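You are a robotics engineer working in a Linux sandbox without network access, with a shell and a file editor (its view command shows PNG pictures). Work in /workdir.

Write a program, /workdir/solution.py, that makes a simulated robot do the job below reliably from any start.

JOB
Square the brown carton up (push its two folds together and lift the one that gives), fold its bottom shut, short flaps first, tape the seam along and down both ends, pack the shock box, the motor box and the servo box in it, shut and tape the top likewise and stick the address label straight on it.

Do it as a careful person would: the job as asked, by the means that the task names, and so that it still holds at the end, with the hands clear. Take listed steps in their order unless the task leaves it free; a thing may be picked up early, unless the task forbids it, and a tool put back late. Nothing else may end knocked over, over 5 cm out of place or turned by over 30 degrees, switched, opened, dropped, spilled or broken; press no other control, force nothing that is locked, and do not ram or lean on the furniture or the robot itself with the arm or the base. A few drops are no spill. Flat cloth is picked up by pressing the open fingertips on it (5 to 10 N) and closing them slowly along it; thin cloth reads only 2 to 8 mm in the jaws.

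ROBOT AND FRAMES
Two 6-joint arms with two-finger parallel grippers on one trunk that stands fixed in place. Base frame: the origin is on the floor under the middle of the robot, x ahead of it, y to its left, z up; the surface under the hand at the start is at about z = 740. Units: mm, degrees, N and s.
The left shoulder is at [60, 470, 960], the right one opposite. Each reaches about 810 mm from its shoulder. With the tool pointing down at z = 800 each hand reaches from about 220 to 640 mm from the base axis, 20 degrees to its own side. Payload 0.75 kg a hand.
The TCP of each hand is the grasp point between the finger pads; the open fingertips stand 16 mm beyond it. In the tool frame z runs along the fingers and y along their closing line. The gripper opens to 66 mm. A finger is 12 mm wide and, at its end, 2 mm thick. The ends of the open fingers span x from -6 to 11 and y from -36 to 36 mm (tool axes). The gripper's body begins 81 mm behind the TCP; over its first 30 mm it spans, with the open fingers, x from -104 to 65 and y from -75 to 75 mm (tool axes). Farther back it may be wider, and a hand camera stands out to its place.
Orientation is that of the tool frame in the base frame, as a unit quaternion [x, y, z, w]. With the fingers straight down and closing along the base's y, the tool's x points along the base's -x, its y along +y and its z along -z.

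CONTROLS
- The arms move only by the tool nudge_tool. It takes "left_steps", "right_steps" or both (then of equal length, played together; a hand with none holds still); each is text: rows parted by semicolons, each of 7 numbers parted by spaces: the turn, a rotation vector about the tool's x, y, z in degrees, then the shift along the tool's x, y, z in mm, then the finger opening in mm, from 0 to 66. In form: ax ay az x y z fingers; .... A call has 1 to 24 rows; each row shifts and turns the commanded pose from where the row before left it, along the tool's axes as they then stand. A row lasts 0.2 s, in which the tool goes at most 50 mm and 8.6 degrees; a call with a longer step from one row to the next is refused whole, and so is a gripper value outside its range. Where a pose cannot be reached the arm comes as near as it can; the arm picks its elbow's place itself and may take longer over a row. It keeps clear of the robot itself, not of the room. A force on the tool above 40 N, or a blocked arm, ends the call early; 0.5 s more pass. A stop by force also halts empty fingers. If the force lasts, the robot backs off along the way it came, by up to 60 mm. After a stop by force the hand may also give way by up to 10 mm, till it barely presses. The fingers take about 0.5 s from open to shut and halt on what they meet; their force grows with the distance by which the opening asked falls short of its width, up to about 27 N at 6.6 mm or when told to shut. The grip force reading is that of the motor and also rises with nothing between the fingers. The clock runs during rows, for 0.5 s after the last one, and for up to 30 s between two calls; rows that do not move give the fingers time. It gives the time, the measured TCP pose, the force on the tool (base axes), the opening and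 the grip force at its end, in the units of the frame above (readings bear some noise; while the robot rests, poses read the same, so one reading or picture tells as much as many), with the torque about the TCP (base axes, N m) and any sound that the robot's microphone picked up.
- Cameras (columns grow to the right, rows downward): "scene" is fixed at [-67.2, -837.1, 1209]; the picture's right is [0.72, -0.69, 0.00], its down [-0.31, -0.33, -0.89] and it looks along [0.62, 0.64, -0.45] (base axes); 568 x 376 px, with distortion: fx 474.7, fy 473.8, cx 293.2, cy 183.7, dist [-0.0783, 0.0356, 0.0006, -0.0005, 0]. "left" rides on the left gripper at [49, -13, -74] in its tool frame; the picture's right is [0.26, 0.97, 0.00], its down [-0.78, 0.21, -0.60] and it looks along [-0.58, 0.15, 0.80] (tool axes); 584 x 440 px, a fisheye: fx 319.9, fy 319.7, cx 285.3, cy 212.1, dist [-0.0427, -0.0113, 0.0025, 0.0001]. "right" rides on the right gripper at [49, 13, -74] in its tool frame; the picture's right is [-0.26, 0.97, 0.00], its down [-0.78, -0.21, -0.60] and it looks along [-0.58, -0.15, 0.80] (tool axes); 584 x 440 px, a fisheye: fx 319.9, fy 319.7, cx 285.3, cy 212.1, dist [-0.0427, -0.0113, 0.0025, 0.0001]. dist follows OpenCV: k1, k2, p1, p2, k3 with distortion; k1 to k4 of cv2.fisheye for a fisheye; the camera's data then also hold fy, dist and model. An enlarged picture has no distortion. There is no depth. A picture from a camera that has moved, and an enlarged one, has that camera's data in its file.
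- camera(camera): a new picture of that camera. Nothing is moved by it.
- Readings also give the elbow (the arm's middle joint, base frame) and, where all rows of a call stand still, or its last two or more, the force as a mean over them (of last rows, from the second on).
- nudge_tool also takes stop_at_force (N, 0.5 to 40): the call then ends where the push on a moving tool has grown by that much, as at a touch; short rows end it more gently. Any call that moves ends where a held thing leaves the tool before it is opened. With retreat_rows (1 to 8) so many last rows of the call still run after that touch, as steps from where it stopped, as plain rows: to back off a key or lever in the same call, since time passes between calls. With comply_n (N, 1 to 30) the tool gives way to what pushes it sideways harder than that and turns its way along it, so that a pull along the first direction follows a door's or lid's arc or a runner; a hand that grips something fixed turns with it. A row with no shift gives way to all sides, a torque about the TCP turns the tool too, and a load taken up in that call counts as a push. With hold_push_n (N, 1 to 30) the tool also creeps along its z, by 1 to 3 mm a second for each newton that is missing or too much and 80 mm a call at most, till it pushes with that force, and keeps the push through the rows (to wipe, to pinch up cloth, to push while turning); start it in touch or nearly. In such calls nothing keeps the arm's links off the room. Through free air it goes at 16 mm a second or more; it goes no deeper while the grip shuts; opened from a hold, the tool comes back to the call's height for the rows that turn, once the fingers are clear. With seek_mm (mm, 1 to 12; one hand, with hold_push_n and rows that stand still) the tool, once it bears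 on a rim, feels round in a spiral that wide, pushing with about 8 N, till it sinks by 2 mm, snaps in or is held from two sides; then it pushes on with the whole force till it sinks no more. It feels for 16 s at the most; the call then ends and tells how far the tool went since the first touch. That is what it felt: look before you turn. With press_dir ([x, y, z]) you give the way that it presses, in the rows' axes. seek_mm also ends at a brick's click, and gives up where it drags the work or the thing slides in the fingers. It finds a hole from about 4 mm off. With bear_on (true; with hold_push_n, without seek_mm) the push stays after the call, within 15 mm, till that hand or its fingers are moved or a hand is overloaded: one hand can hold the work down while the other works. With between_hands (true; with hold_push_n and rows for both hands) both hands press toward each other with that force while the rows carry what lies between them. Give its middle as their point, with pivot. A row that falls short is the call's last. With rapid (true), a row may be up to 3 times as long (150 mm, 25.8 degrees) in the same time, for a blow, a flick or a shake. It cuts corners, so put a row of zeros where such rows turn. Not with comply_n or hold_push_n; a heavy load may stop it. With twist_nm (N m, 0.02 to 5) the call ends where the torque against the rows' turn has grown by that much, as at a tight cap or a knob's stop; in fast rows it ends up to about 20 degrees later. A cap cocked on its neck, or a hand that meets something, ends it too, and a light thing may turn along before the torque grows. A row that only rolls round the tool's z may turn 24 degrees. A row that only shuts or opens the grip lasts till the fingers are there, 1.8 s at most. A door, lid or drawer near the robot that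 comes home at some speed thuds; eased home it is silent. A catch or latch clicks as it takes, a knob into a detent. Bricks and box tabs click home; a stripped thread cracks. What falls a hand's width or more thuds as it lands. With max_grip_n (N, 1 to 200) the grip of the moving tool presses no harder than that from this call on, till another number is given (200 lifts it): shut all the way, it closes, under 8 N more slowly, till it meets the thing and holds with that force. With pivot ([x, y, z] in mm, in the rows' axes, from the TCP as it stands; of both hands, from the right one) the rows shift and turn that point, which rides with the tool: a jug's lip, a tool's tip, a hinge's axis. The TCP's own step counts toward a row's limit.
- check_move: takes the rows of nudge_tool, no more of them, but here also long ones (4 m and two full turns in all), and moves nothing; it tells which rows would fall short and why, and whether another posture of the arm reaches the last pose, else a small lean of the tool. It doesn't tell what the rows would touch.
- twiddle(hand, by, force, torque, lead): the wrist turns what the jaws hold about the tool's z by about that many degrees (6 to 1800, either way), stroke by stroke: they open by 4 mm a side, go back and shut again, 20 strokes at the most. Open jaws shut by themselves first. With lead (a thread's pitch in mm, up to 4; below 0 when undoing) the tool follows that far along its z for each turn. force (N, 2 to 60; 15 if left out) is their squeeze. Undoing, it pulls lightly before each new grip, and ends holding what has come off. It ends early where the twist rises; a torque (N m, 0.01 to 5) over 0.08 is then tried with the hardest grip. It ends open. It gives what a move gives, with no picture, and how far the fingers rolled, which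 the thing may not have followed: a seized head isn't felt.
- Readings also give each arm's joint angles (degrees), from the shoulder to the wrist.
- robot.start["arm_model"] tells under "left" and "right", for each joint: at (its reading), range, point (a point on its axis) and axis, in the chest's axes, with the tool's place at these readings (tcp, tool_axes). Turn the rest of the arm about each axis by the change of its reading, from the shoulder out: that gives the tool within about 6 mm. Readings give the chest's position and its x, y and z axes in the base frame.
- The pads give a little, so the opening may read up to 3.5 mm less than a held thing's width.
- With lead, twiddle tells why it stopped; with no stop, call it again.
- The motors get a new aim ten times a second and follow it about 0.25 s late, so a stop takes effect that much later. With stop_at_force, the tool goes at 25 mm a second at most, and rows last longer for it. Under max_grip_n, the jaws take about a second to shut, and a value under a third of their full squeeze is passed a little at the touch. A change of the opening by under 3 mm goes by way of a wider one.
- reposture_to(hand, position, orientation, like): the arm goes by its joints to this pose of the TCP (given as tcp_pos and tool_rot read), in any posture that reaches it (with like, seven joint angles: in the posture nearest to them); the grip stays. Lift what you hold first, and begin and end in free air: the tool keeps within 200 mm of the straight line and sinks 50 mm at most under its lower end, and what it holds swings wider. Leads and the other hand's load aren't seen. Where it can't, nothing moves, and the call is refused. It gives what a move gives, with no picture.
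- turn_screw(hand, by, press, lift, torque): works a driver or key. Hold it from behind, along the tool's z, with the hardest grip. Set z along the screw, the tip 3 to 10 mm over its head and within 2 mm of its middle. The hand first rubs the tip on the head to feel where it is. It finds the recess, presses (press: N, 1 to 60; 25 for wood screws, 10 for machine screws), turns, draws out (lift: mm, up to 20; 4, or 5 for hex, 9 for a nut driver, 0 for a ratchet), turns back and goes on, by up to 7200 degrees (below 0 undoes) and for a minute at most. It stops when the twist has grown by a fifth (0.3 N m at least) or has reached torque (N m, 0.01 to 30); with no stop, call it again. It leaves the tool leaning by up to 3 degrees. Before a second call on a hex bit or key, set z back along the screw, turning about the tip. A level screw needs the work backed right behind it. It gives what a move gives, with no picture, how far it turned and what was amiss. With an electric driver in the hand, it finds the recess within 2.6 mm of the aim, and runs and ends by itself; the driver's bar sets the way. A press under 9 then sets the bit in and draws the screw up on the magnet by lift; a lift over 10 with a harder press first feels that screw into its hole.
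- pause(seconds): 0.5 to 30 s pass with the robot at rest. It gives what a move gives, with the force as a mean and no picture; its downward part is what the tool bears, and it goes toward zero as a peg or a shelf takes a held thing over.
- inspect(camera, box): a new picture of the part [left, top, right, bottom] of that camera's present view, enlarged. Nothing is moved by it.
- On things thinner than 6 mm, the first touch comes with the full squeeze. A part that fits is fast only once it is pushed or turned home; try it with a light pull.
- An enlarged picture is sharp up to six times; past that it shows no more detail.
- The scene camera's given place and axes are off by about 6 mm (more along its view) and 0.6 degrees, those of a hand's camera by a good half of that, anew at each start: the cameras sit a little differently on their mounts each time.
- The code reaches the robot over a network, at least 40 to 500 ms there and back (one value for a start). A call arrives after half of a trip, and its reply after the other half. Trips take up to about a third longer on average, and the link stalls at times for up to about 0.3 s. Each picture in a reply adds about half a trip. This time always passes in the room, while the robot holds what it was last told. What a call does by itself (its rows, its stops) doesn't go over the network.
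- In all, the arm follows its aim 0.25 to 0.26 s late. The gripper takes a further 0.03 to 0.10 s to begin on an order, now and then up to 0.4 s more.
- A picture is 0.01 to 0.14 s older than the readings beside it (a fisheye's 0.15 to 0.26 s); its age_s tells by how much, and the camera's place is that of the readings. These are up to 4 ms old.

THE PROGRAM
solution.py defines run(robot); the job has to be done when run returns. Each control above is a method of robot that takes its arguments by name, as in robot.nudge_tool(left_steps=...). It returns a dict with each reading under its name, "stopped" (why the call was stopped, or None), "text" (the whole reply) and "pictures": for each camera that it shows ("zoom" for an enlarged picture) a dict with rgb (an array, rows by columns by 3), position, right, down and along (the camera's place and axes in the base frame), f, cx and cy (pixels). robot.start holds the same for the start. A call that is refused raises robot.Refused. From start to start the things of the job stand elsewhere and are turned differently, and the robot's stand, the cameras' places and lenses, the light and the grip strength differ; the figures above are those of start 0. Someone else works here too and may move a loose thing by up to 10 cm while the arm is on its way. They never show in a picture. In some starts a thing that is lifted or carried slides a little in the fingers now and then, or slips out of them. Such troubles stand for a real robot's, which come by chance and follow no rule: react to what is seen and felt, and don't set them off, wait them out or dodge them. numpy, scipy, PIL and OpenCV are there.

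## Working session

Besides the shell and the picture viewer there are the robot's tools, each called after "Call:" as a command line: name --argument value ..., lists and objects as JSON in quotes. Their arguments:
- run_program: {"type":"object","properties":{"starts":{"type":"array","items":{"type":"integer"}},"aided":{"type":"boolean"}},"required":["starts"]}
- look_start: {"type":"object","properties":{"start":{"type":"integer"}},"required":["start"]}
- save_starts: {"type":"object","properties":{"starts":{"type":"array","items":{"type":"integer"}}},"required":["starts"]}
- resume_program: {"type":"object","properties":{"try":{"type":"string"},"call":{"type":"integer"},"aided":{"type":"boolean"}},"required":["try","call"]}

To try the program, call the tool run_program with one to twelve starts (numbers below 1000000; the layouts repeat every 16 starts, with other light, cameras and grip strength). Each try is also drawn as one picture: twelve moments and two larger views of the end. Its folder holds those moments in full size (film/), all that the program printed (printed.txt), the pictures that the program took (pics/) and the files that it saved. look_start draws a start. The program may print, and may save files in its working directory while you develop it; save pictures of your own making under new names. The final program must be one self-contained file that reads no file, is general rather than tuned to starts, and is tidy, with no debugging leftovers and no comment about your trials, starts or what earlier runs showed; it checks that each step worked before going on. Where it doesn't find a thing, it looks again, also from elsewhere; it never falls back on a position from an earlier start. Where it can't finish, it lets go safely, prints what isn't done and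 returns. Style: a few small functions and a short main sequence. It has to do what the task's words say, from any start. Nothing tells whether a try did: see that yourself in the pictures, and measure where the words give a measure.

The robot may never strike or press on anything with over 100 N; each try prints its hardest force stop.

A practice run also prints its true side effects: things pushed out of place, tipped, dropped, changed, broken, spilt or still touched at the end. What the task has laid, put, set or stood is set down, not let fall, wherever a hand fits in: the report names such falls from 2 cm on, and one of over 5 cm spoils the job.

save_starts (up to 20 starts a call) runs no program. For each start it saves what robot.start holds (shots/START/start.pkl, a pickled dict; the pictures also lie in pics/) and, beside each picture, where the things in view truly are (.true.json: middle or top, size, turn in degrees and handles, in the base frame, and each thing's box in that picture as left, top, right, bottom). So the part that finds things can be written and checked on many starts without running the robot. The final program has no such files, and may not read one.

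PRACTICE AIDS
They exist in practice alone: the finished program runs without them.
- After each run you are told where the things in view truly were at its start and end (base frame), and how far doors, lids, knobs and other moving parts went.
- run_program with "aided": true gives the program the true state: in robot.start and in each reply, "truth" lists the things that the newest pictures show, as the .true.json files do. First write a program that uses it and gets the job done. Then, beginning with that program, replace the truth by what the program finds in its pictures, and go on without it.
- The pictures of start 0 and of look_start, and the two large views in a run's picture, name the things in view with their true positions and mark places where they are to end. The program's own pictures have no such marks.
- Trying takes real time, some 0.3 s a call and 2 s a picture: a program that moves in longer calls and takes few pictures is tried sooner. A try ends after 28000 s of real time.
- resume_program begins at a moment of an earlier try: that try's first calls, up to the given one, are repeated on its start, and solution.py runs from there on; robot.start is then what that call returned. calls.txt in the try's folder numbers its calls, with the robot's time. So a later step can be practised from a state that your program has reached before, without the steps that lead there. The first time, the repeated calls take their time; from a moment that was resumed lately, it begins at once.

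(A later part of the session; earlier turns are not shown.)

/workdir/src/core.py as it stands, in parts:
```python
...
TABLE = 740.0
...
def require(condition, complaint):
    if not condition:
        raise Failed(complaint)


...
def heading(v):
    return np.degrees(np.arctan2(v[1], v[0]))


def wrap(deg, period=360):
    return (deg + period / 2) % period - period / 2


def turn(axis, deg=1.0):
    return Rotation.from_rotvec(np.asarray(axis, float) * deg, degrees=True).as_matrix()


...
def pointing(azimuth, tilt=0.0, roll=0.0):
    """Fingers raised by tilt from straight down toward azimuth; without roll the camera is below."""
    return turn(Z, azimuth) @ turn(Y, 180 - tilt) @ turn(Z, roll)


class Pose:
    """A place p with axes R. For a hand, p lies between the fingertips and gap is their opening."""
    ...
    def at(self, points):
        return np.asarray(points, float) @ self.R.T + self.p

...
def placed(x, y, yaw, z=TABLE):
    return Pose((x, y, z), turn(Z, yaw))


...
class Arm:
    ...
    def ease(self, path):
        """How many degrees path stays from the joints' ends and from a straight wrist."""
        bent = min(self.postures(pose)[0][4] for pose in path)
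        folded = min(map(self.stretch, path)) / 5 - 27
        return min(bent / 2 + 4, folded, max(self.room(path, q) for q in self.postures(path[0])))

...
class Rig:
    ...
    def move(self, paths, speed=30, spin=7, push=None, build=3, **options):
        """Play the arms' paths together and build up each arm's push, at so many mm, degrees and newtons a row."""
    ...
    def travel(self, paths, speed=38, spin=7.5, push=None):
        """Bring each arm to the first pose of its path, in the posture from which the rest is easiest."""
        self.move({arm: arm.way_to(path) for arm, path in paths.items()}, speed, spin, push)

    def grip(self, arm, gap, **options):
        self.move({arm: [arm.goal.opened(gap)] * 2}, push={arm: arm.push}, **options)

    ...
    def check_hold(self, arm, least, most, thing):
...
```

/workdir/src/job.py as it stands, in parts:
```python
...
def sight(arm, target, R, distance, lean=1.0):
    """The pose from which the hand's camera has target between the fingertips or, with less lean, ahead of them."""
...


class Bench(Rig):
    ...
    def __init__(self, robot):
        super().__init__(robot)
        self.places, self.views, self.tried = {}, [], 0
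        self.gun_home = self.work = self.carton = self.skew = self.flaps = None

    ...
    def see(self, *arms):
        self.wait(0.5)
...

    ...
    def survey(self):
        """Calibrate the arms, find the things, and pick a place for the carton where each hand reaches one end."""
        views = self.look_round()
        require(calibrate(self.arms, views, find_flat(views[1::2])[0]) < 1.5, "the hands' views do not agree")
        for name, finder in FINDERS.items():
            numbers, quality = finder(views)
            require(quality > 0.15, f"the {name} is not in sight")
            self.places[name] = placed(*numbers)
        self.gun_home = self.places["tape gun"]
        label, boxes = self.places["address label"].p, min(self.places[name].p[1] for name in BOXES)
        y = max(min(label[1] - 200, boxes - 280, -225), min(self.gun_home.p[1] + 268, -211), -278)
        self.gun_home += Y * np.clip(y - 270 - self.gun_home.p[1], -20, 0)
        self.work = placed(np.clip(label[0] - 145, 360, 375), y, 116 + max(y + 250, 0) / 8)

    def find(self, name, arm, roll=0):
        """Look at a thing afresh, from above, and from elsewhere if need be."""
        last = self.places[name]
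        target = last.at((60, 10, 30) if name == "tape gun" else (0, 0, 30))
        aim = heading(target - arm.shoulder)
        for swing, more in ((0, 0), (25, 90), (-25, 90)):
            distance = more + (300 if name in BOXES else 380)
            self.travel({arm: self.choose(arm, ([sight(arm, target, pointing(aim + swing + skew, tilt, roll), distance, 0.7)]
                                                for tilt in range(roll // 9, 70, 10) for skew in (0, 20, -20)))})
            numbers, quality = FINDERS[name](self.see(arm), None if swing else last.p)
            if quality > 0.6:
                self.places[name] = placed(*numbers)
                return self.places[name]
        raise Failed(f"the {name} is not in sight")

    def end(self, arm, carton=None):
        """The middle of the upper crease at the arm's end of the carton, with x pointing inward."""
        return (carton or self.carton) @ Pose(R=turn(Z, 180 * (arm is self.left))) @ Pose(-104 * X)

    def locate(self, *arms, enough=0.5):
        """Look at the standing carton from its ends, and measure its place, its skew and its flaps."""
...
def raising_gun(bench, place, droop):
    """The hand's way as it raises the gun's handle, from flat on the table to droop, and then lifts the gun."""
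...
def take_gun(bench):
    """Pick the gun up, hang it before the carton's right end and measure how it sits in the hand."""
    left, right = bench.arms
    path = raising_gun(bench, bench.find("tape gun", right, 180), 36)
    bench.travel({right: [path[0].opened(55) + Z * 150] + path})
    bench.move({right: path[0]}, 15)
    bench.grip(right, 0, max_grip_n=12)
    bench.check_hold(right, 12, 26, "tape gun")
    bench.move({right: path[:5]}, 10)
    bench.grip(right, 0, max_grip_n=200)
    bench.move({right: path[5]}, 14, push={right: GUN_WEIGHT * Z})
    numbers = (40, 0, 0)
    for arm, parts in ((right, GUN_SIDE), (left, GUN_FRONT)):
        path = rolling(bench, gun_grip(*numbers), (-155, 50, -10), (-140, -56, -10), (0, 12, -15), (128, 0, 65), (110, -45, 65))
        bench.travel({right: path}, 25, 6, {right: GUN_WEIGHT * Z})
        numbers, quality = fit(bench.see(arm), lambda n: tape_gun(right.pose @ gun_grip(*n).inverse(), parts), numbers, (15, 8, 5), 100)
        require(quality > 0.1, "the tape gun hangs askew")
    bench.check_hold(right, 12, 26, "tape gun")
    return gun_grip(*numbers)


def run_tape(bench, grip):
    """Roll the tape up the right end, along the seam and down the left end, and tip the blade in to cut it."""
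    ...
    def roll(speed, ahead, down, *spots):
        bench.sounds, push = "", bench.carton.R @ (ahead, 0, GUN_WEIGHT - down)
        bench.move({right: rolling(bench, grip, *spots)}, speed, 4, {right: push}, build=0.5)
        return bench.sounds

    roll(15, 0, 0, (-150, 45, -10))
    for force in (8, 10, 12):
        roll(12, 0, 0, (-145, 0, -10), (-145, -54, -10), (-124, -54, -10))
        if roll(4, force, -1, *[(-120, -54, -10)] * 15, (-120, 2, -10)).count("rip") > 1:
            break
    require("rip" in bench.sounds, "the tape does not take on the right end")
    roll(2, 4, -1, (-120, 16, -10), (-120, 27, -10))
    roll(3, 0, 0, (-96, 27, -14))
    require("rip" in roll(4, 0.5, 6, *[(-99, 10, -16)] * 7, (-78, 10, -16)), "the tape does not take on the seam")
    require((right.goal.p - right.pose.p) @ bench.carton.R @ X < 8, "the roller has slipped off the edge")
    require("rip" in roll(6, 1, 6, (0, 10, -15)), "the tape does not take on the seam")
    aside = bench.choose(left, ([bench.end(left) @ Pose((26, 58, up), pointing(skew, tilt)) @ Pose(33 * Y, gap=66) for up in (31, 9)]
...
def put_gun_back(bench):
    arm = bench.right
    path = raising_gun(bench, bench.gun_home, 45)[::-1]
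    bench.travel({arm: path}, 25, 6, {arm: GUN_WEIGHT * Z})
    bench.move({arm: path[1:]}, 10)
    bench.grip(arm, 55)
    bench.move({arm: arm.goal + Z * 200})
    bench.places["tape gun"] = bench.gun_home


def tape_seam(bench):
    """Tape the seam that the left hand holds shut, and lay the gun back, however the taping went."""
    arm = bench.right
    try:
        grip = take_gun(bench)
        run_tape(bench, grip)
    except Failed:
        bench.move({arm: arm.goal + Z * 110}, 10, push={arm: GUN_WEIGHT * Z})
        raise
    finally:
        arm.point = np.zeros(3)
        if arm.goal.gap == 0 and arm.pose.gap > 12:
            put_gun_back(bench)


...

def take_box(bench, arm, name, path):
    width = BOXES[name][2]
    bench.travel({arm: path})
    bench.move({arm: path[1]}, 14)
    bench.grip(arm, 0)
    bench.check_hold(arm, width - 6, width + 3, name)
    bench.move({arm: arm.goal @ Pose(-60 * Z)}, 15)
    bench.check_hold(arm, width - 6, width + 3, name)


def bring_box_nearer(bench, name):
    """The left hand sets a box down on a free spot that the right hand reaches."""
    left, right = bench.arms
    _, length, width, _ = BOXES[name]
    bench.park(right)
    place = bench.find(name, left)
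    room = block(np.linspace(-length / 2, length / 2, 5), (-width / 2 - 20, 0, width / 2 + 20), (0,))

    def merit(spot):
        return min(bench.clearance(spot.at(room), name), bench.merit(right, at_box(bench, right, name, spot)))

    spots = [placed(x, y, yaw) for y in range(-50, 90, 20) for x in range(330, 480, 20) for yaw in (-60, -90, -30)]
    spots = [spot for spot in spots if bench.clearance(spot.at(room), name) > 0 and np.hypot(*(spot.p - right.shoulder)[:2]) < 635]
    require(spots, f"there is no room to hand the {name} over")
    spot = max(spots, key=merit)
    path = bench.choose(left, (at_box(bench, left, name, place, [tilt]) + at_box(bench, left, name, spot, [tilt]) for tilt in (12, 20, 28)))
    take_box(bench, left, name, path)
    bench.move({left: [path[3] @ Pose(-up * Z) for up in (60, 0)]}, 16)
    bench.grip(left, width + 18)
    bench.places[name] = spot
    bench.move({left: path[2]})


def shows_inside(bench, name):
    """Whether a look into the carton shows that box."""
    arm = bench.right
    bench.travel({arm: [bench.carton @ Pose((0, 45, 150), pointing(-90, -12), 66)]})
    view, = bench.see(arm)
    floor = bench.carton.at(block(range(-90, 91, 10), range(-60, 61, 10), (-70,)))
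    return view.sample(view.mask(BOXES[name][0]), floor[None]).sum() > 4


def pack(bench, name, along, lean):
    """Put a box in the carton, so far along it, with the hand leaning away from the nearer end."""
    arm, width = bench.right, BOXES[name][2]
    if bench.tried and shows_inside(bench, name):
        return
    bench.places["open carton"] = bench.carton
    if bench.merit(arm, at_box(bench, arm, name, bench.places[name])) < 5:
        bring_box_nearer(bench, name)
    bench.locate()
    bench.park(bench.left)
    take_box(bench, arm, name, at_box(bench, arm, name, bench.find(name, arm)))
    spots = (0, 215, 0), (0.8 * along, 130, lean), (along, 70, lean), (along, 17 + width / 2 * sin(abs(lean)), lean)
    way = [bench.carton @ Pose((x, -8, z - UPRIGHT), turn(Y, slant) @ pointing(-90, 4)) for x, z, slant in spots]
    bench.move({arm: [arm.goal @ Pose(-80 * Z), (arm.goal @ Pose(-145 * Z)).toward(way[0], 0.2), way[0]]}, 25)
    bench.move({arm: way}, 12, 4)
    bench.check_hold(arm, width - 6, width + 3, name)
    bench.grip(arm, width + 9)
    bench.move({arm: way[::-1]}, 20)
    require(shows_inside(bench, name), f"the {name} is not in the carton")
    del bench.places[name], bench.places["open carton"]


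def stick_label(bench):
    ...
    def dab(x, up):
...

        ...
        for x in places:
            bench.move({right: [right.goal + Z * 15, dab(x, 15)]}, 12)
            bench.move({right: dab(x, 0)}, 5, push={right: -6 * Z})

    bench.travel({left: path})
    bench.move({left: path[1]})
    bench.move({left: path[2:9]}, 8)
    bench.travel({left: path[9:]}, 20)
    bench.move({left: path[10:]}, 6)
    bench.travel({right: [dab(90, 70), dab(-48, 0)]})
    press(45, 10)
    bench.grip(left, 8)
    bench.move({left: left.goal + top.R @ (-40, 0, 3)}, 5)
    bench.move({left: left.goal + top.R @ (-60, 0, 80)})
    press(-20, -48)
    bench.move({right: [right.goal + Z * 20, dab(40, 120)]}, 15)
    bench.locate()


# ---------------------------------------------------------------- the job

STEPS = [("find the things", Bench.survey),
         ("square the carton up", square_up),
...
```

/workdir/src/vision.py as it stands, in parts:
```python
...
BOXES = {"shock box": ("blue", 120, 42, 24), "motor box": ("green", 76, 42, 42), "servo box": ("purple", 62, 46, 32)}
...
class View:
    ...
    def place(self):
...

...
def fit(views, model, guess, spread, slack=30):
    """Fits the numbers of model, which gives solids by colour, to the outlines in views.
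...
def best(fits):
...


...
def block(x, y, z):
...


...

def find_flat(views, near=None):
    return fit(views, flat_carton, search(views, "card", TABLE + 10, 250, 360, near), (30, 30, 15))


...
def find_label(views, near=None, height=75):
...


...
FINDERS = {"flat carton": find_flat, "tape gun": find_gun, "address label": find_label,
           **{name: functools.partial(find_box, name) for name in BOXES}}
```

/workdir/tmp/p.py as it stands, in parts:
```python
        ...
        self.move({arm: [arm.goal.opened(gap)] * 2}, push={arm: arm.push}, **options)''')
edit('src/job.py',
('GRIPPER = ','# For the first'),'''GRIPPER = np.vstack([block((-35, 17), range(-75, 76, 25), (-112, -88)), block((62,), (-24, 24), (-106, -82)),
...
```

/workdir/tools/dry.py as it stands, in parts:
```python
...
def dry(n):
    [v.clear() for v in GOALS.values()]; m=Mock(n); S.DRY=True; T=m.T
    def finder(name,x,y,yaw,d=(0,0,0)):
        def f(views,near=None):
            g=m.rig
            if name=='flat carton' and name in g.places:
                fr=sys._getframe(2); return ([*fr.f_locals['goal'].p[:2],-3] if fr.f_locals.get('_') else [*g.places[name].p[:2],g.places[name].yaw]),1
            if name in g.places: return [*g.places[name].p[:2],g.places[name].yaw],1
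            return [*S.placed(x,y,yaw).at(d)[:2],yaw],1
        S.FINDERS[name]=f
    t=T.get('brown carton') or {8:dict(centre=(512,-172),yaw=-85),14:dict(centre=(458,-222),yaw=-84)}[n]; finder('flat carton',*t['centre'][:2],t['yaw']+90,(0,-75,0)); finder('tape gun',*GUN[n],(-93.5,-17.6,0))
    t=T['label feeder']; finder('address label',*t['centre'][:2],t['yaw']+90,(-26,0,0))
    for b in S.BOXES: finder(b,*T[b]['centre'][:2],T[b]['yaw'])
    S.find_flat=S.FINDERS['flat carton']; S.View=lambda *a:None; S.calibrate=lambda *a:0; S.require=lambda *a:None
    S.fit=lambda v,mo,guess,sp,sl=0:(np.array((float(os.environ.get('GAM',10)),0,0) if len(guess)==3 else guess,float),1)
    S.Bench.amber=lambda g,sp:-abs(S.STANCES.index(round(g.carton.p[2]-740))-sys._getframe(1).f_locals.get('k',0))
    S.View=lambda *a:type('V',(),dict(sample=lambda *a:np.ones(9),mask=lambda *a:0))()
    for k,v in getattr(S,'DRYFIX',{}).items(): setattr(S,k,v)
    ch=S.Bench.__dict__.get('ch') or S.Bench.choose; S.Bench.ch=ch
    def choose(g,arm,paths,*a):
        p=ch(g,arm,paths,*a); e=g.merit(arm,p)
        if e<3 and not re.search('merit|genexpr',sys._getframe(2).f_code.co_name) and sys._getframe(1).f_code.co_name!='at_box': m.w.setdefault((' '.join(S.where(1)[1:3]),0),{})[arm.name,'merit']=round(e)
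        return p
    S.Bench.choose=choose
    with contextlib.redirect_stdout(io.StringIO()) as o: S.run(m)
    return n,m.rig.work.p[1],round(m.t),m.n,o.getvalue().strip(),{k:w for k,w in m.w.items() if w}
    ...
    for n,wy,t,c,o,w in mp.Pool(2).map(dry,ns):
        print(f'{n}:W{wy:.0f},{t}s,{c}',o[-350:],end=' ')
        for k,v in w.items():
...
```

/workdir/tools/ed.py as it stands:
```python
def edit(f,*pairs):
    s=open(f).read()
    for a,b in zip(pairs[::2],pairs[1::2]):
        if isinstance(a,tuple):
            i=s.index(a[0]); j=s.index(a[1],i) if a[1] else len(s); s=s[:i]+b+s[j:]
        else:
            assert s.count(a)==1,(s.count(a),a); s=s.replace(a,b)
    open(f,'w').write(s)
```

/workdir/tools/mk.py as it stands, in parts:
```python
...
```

View /workdir/tmp/m.jpg

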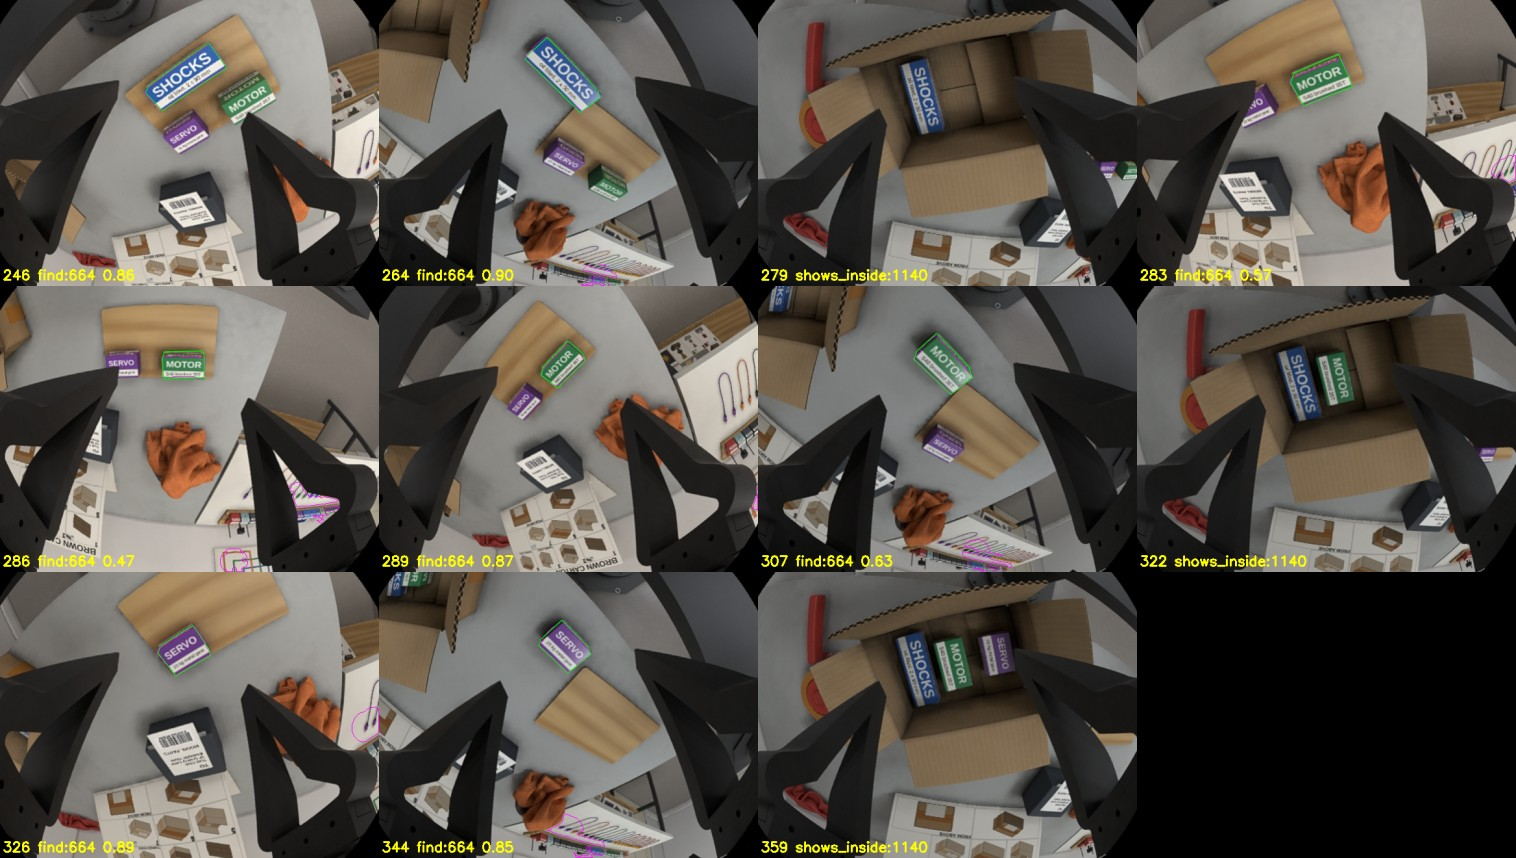

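```bash
cd /workdir && python3 - <<'E'
import sys; sys.path.insert(0,'tools')
from ed import edit
edit('src/vision.py','def find_flat(','''def hanging_label(hand, numbers):
    """Numbers: how far the label's held end lies ahead of and beside hand, its yaw, and the droop of its free thirds."""
    x, y, yaw, *droops = numbers
    joint, solids = hand @ placed(x, y, yaw, 0), []
    for droop in (0, *droops):
        solids.append((joint @ Pose(R=turn(Y, droop))).at(block((0, 38), (-38, 38), (0,))))
        joint = joint @ Pose(turn(Y, droop) @ X * 38)
    return {"white": solids}


def find_flat(''')
edit('src/job.py',
('        self.gun_home = self.places["tape gun"]','        self.work = '),'''        label, gun = self.places["address label"].p, self.places["tape gun"].p
        y = max(min(label[1] - 200, *(self.places[name].p[1] - 280 for name in BOXES), -225), min(gun[1] + 268, -211), -278)
''',
'''        aim = heading(target - arm.shoulder)
''','''        aim, fits = heading(target - arm.shoulder), []
''',
('            numbers, quality = FINDERS[name](self.see','    def end('),'''            fits.append(FINDERS[name](self.see(arm), None if swing else last.p))
            if best(fits)[1] > 0.55:
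                break
        require(best(fits)[1] > 0.35, f"the {name} is not in sight")
        self.places[name] = placed(*best(fits)[0])
        return self.places[name]

''',
'''    path = raising_gun(bench, bench.find("tape gun", right, 180), 36)
''','''    place = bench.find("tape gun", right, 180)
    path = raising_gun(bench, place, 36)
''',
'''    bench.move({right: path[:5]}, 10)
''','''    bench.gun_home = bench.gun_home or place + Y * np.clip(bench.work.p[1] - 270 - place.p[1], -20, 0)
    bench.move({right: path[:5]}, 10)
''',
'''    bench.places["tape gun"] = bench.gun_home
''','''    bench.places["tape gun"], bench.gun_home = bench.gun_home, None
''',
'''        grip = take_gun(bench)
        run_tape(bench, grip)
''','''        run_tape(bench, take_gun(bench))
''',
'''(-120, 2, -10)).count("rip") > 1:''','''(-120, 2, -10)).split("snap")[-1].count("rip") > 1:''',
('def take_box','def bring_box'),'''def take_box(bench, arm, name, path):
    require(arm.ease(path[:2]) > -3, f"the {name} is out of reach")
    bench.travel({arm: path})
    bench.move({arm: path[1]}, 14)
    bench.grip(arm, 0)
    bench.check_hold(arm, 18, 50, name)
    bench.move({arm: arm.goal @ Pose(-60 * Z)}, 15)
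    bench.check_hold(arm, 18, 50, name)


''',
'def shows_inside(bench, name):','def shows_inside(bench, name, along):',
'Pose((0, 45, 150), pointing','Pose((along / 2, 45, 150), pointing',
'bench.tried and shows_inside(bench, name)','bench.tried and shows_inside(bench, name, along)',
'require(shows_inside(bench, name)','require(shows_inside(bench, name, along)',
'bench.check_hold(arm, width - 6, width + 3, name)','bench.check_hold(arm, 18, 50, name)',
'''    bench.move({left: path[10:]}, 6)
''','''    bench.travel({right: [sight(right, top.p, top.R @ pointing(180, 50, 180), 340, 0.8)]})
    numbers, quality = fit(bench.see(right), lambda n: hanging_label(top @ Pose((-28, 0, 117)), n), (-10, 0, 0, 20, 30), (6, 6, 8, 20, 20), 20)
    bench.move({left: path[10:]}, 6)
''',
'''dab(40, 120)]}, 15)
    bench.locate()
''','''dab(40, 120)]}, 15)
    bench.locate()
    numbers, quality = find_label(bench.views, top.p, top.p[2] - TABLE)
    require(quality > 0.3 and np.linalg.norm(numbers[:2] - top.p[:2]) < 45, "the label is not on the carton")
    if abs(wrap(numbers[2] - top.yaw, 180)) > 8:
        print("Not done: the label is not straight")
''')
E
python3 tools/mk.py : && GAM=53 python3 tools/dry.py | cut -c1-200 | grep -v "^pack:"; python3 tools/mk.py : square_up,roll_quarter,stick_label,take_box,take_gun
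```

```text
0:W-267,1195s,470 seen = sum(view.sample(view.mask(colour) | ~view.hidden(colour), grid) for view in views)
  File "/workdir/solution.py", line 418, in <genexpr>
    seen = sum(view.sample(view.mask(colour) | ~view.hidden(colour), grid) for view in views)
                                                ^^^^^^^^^^^
AttributeError: 'V' object has no attribute 'hidden' 1:W-225,1192s,462 seen = sum(view.sample(view.mask(colour) | ~view.hidden(colour), grid) for view in views)
  File "/workdir/solution.py", line 418, in <genexpr>
    seen = sum(view.sample(view.mask(colour) | ~view.hidden(colour), grid) for view in views)
                                                ^^^^^^^^^^^
AttributeError: 'V' object has no attribute 'hidden' 2:W-225,1205s,471 seen = sum(view.sample(view.mask(colour) | ~view.hidden(colour), grid) for view in views)
  File "/workdir/solution.py", line 418, in <genexpr>
    seen = sum(view.sample(view.mask(colour) | ~view.hidden(colour), grid) for view in views)
                                                ^^^^^^^^^^^
AttributeError: 'V' object has no attribute 'hidden' 3:W-278,1145s,446 seen = sum(view.sample(view.mask(colour) | ~view.hidden(colour), grid) for view in views)
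  File "/workdir/solution.py", line 418, in <genexpr>
    seen = sum(view.sample(view.mask(colour) | ~view.hidden(colour), grid) for view in views)
                                                ^^^^^^^^^^^
AttributeError: 'V' object has no attribute 'hidden' 4:W-225,1213s,473 seen = sum(view.sample(view.mask(colour) | ~view.hidden(colour), grid) for view in views)
  File "/workdir/solution.py", line 418, in <genexpr>
    seen = sum(view.sample(view.mask(colour) | ~view.hidden(colour), grid) for view in views)
                                                ^^^^^^^^^^^
AttributeError: 'V' object has no attribute 'hidden' 5:W-262,1181s,459 seen = sum(view.sample(view.mask(colour) | ~view.hidden(colour), grid) for view in views)
  File "/workdir/solution.py", line 418, in <genexpr>
    seen = sum(view.sample(view.mask(colour) | ~view.hidden(colour), grid) for view in views)
                                                ^^^^^^^^^^^
AttributeError: 'V' object has no attribute 'hidden' 6:W-211,1205s,469 seen = sum(view.sample(view.mask(colour) | ~view.hidden(colour), grid) for view in views)
  File "/workdir/solution.py", line 418, in <genexpr>
    seen = sum(view.sample(view.mask(colour) | ~view.hidden(colour), grid) for view in views)
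                                                ^^^^^^^^^^^
AttributeError: 'V' object has no attribute 'hidden' 7:W-230,1210s,472 seen = sum(view.sample(view.mask(colour) | ~view.hidden(colour), grid) for view in views)
  File "/workdir/solution.py", line 418, in <genexpr>
    seen = sum(view.sample(view.mask(colour) | ~view.hidden(colour), grid) for view in views)
                                                ^^^^^^^^^^^
AttributeError: 'V' object has no attribute 'hidden' 8:W-225,1208s,472 seen = sum(view.sample(view.mask(colour) | ~view.hidden(colour), grid) for view in views)
  File "/workdir/solution.py", line 418, in <genexpr>
    seen = sum(view.sample(view.mask(colour) | ~view.hidden(colour), grid) for view in views)
                                                ^^^^^^^^^^^
AttributeError: 'V' object has no attribute 'hidden' 9:W-211,1208s,470 seen = sum(view.sample(view.mask(colour) | ~view.hidden(colour), grid) for view in views)
  File "/workdir/solution.py", line 418, in <genexpr>
    seen = sum(view.sample(view.mask(colour) | ~view.hidden(colour), grid) for view in views)
                                                ^^^^^^^^^^^
AttributeError: 'V' object has no attribute 'hidden' 10:W-225,1210s,473 seen = sum(view.sample(view.mask(colour) | ~view.hidden(colour), grid) for view in views)
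  File "/workdir/solution.py", line 418, in <genexpr>
    seen = sum(view.sample(view.mask(colour) | ~view.hidden(colour), grid) for view in views)
                                                ^^^^^^^^^^^
AttributeError: 'V' object has no attribute 'hidden' 11:W-270,1148s,447 seen = sum(view.sample(view.mask(colour) | ~view.hidden(colour), grid) for view in views)
  File "/workdir/solution.py", line 418, in <genexpr>
    seen = sum(view.sample(view.mask(colour) | ~view.hidden(colour), grid) for view in views)
                                                ^^^^^^^^^^^
AttributeError: 'V' object has no attribute 'hidden' 12:W-261,1175s,459 seen = sum(view.sample(view.mask(colour) | ~view.hidden(colour), grid) for view in views)
  File "/workdir/solution.py", line 418, in <genexpr>
    seen = sum(view.sample(view.mask(colour) | ~view.hidden(colour), grid) for view in views)
                                                ^^^^^^^^^^^
AttributeError: 'V' object has no attribute 'hidden' 13:W-253,1195s,463 seen = sum(view.sample(view.mask(colour) | ~view.hidden(colour), grid) for view in views)
  File "/workdir/solution.py", line 418, in <genexpr>
    seen = sum(view.sample(view.mask(colour) | ~view.hidden(colour), grid) for view in views)
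                                                ^^^^^^^^^^^
AttributeError: 'V' object has no attribute 'hidden' 14:W-225,1205s,471 seen = sum(view.sample(view.mask(colour) | ~view.hidden(colour), grid) for view in views)
  File "/workdir/solution.py", line 418, in <genexpr>
    seen = sum(view.sample(view.mask(colour) | ~view.hidden(colour), grid) for view in views)
                                                ^^^^^^^^^^^
AttributeError: 'V' object has no attribute 'hidden' 15:W-278,1151s,448 seen = sum(view.sample(view.mask(colour) | ~view.hidden(colour), grid) for view in views)
  File "/workdir/solution.py", line 418, in <genexpr>
    seen = sum(view.sample(view.mask(colour) | ~view.hidden(colour), grid) for view in views)
                                                ^^^^^^^^^^^
AttributeError: 'V' object has no attribute 'hidden' 
stick_label:1184 0 | L/merit=0:0 15:1;
bend_long_f:890 hold_long_f:900 841 | R/rail/gun=9:0;
hold_long_f:900 841 | R/rail/gun=9:0;
bend_long_flap:885 hold_long_flaps_shut:903 0 | R/merit=9:3;
bend_long_f:887 hold_long_f:903 841 | R/wrist/leaflet=9:5;
bend_long_f:890 hold_long_f:903 841 | R/rail/gun=9:5;
hold_long_f:910 841 | R/rail/gun=9:5;
pressing:739 pinch_upper_flap:764 0 | L/merit=15:0;
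pinch_upper:774 square_up:796 None | L/finger/motor=15:1; L/LIMIT=[ 69 69 42 -39 30 53]@15;
pinch_upper:775 square_up:796 None | L/LIMIT=[ 69 69 46 -38 31 53]@15; L/finger/motor=15:1;
pinch_upper:788 square_up:796 None | L/LIMIT=[ 69 69 45 -38 31 53]@15; L/finger/motor=15:1;
stick_label:1198 841 | L/LIMIT=[ 56 68 51 71 -37 33]@15;
```

```bash
cd /workdir && sed -i "s/^    S.find_flat=S.FINDERS\['flat carton'\];/    S.find_label=lambda v,p,h:(np.array([*p[:2],116]),1); S.find_flat=S.FINDERS['flat carton'];/; s/o\[-350:\]/o[-120:].replace('\\\\n',' ')/" tools/dry.py; grep -c "find_label=lambda" tools/dry.py
```

```text
1
```

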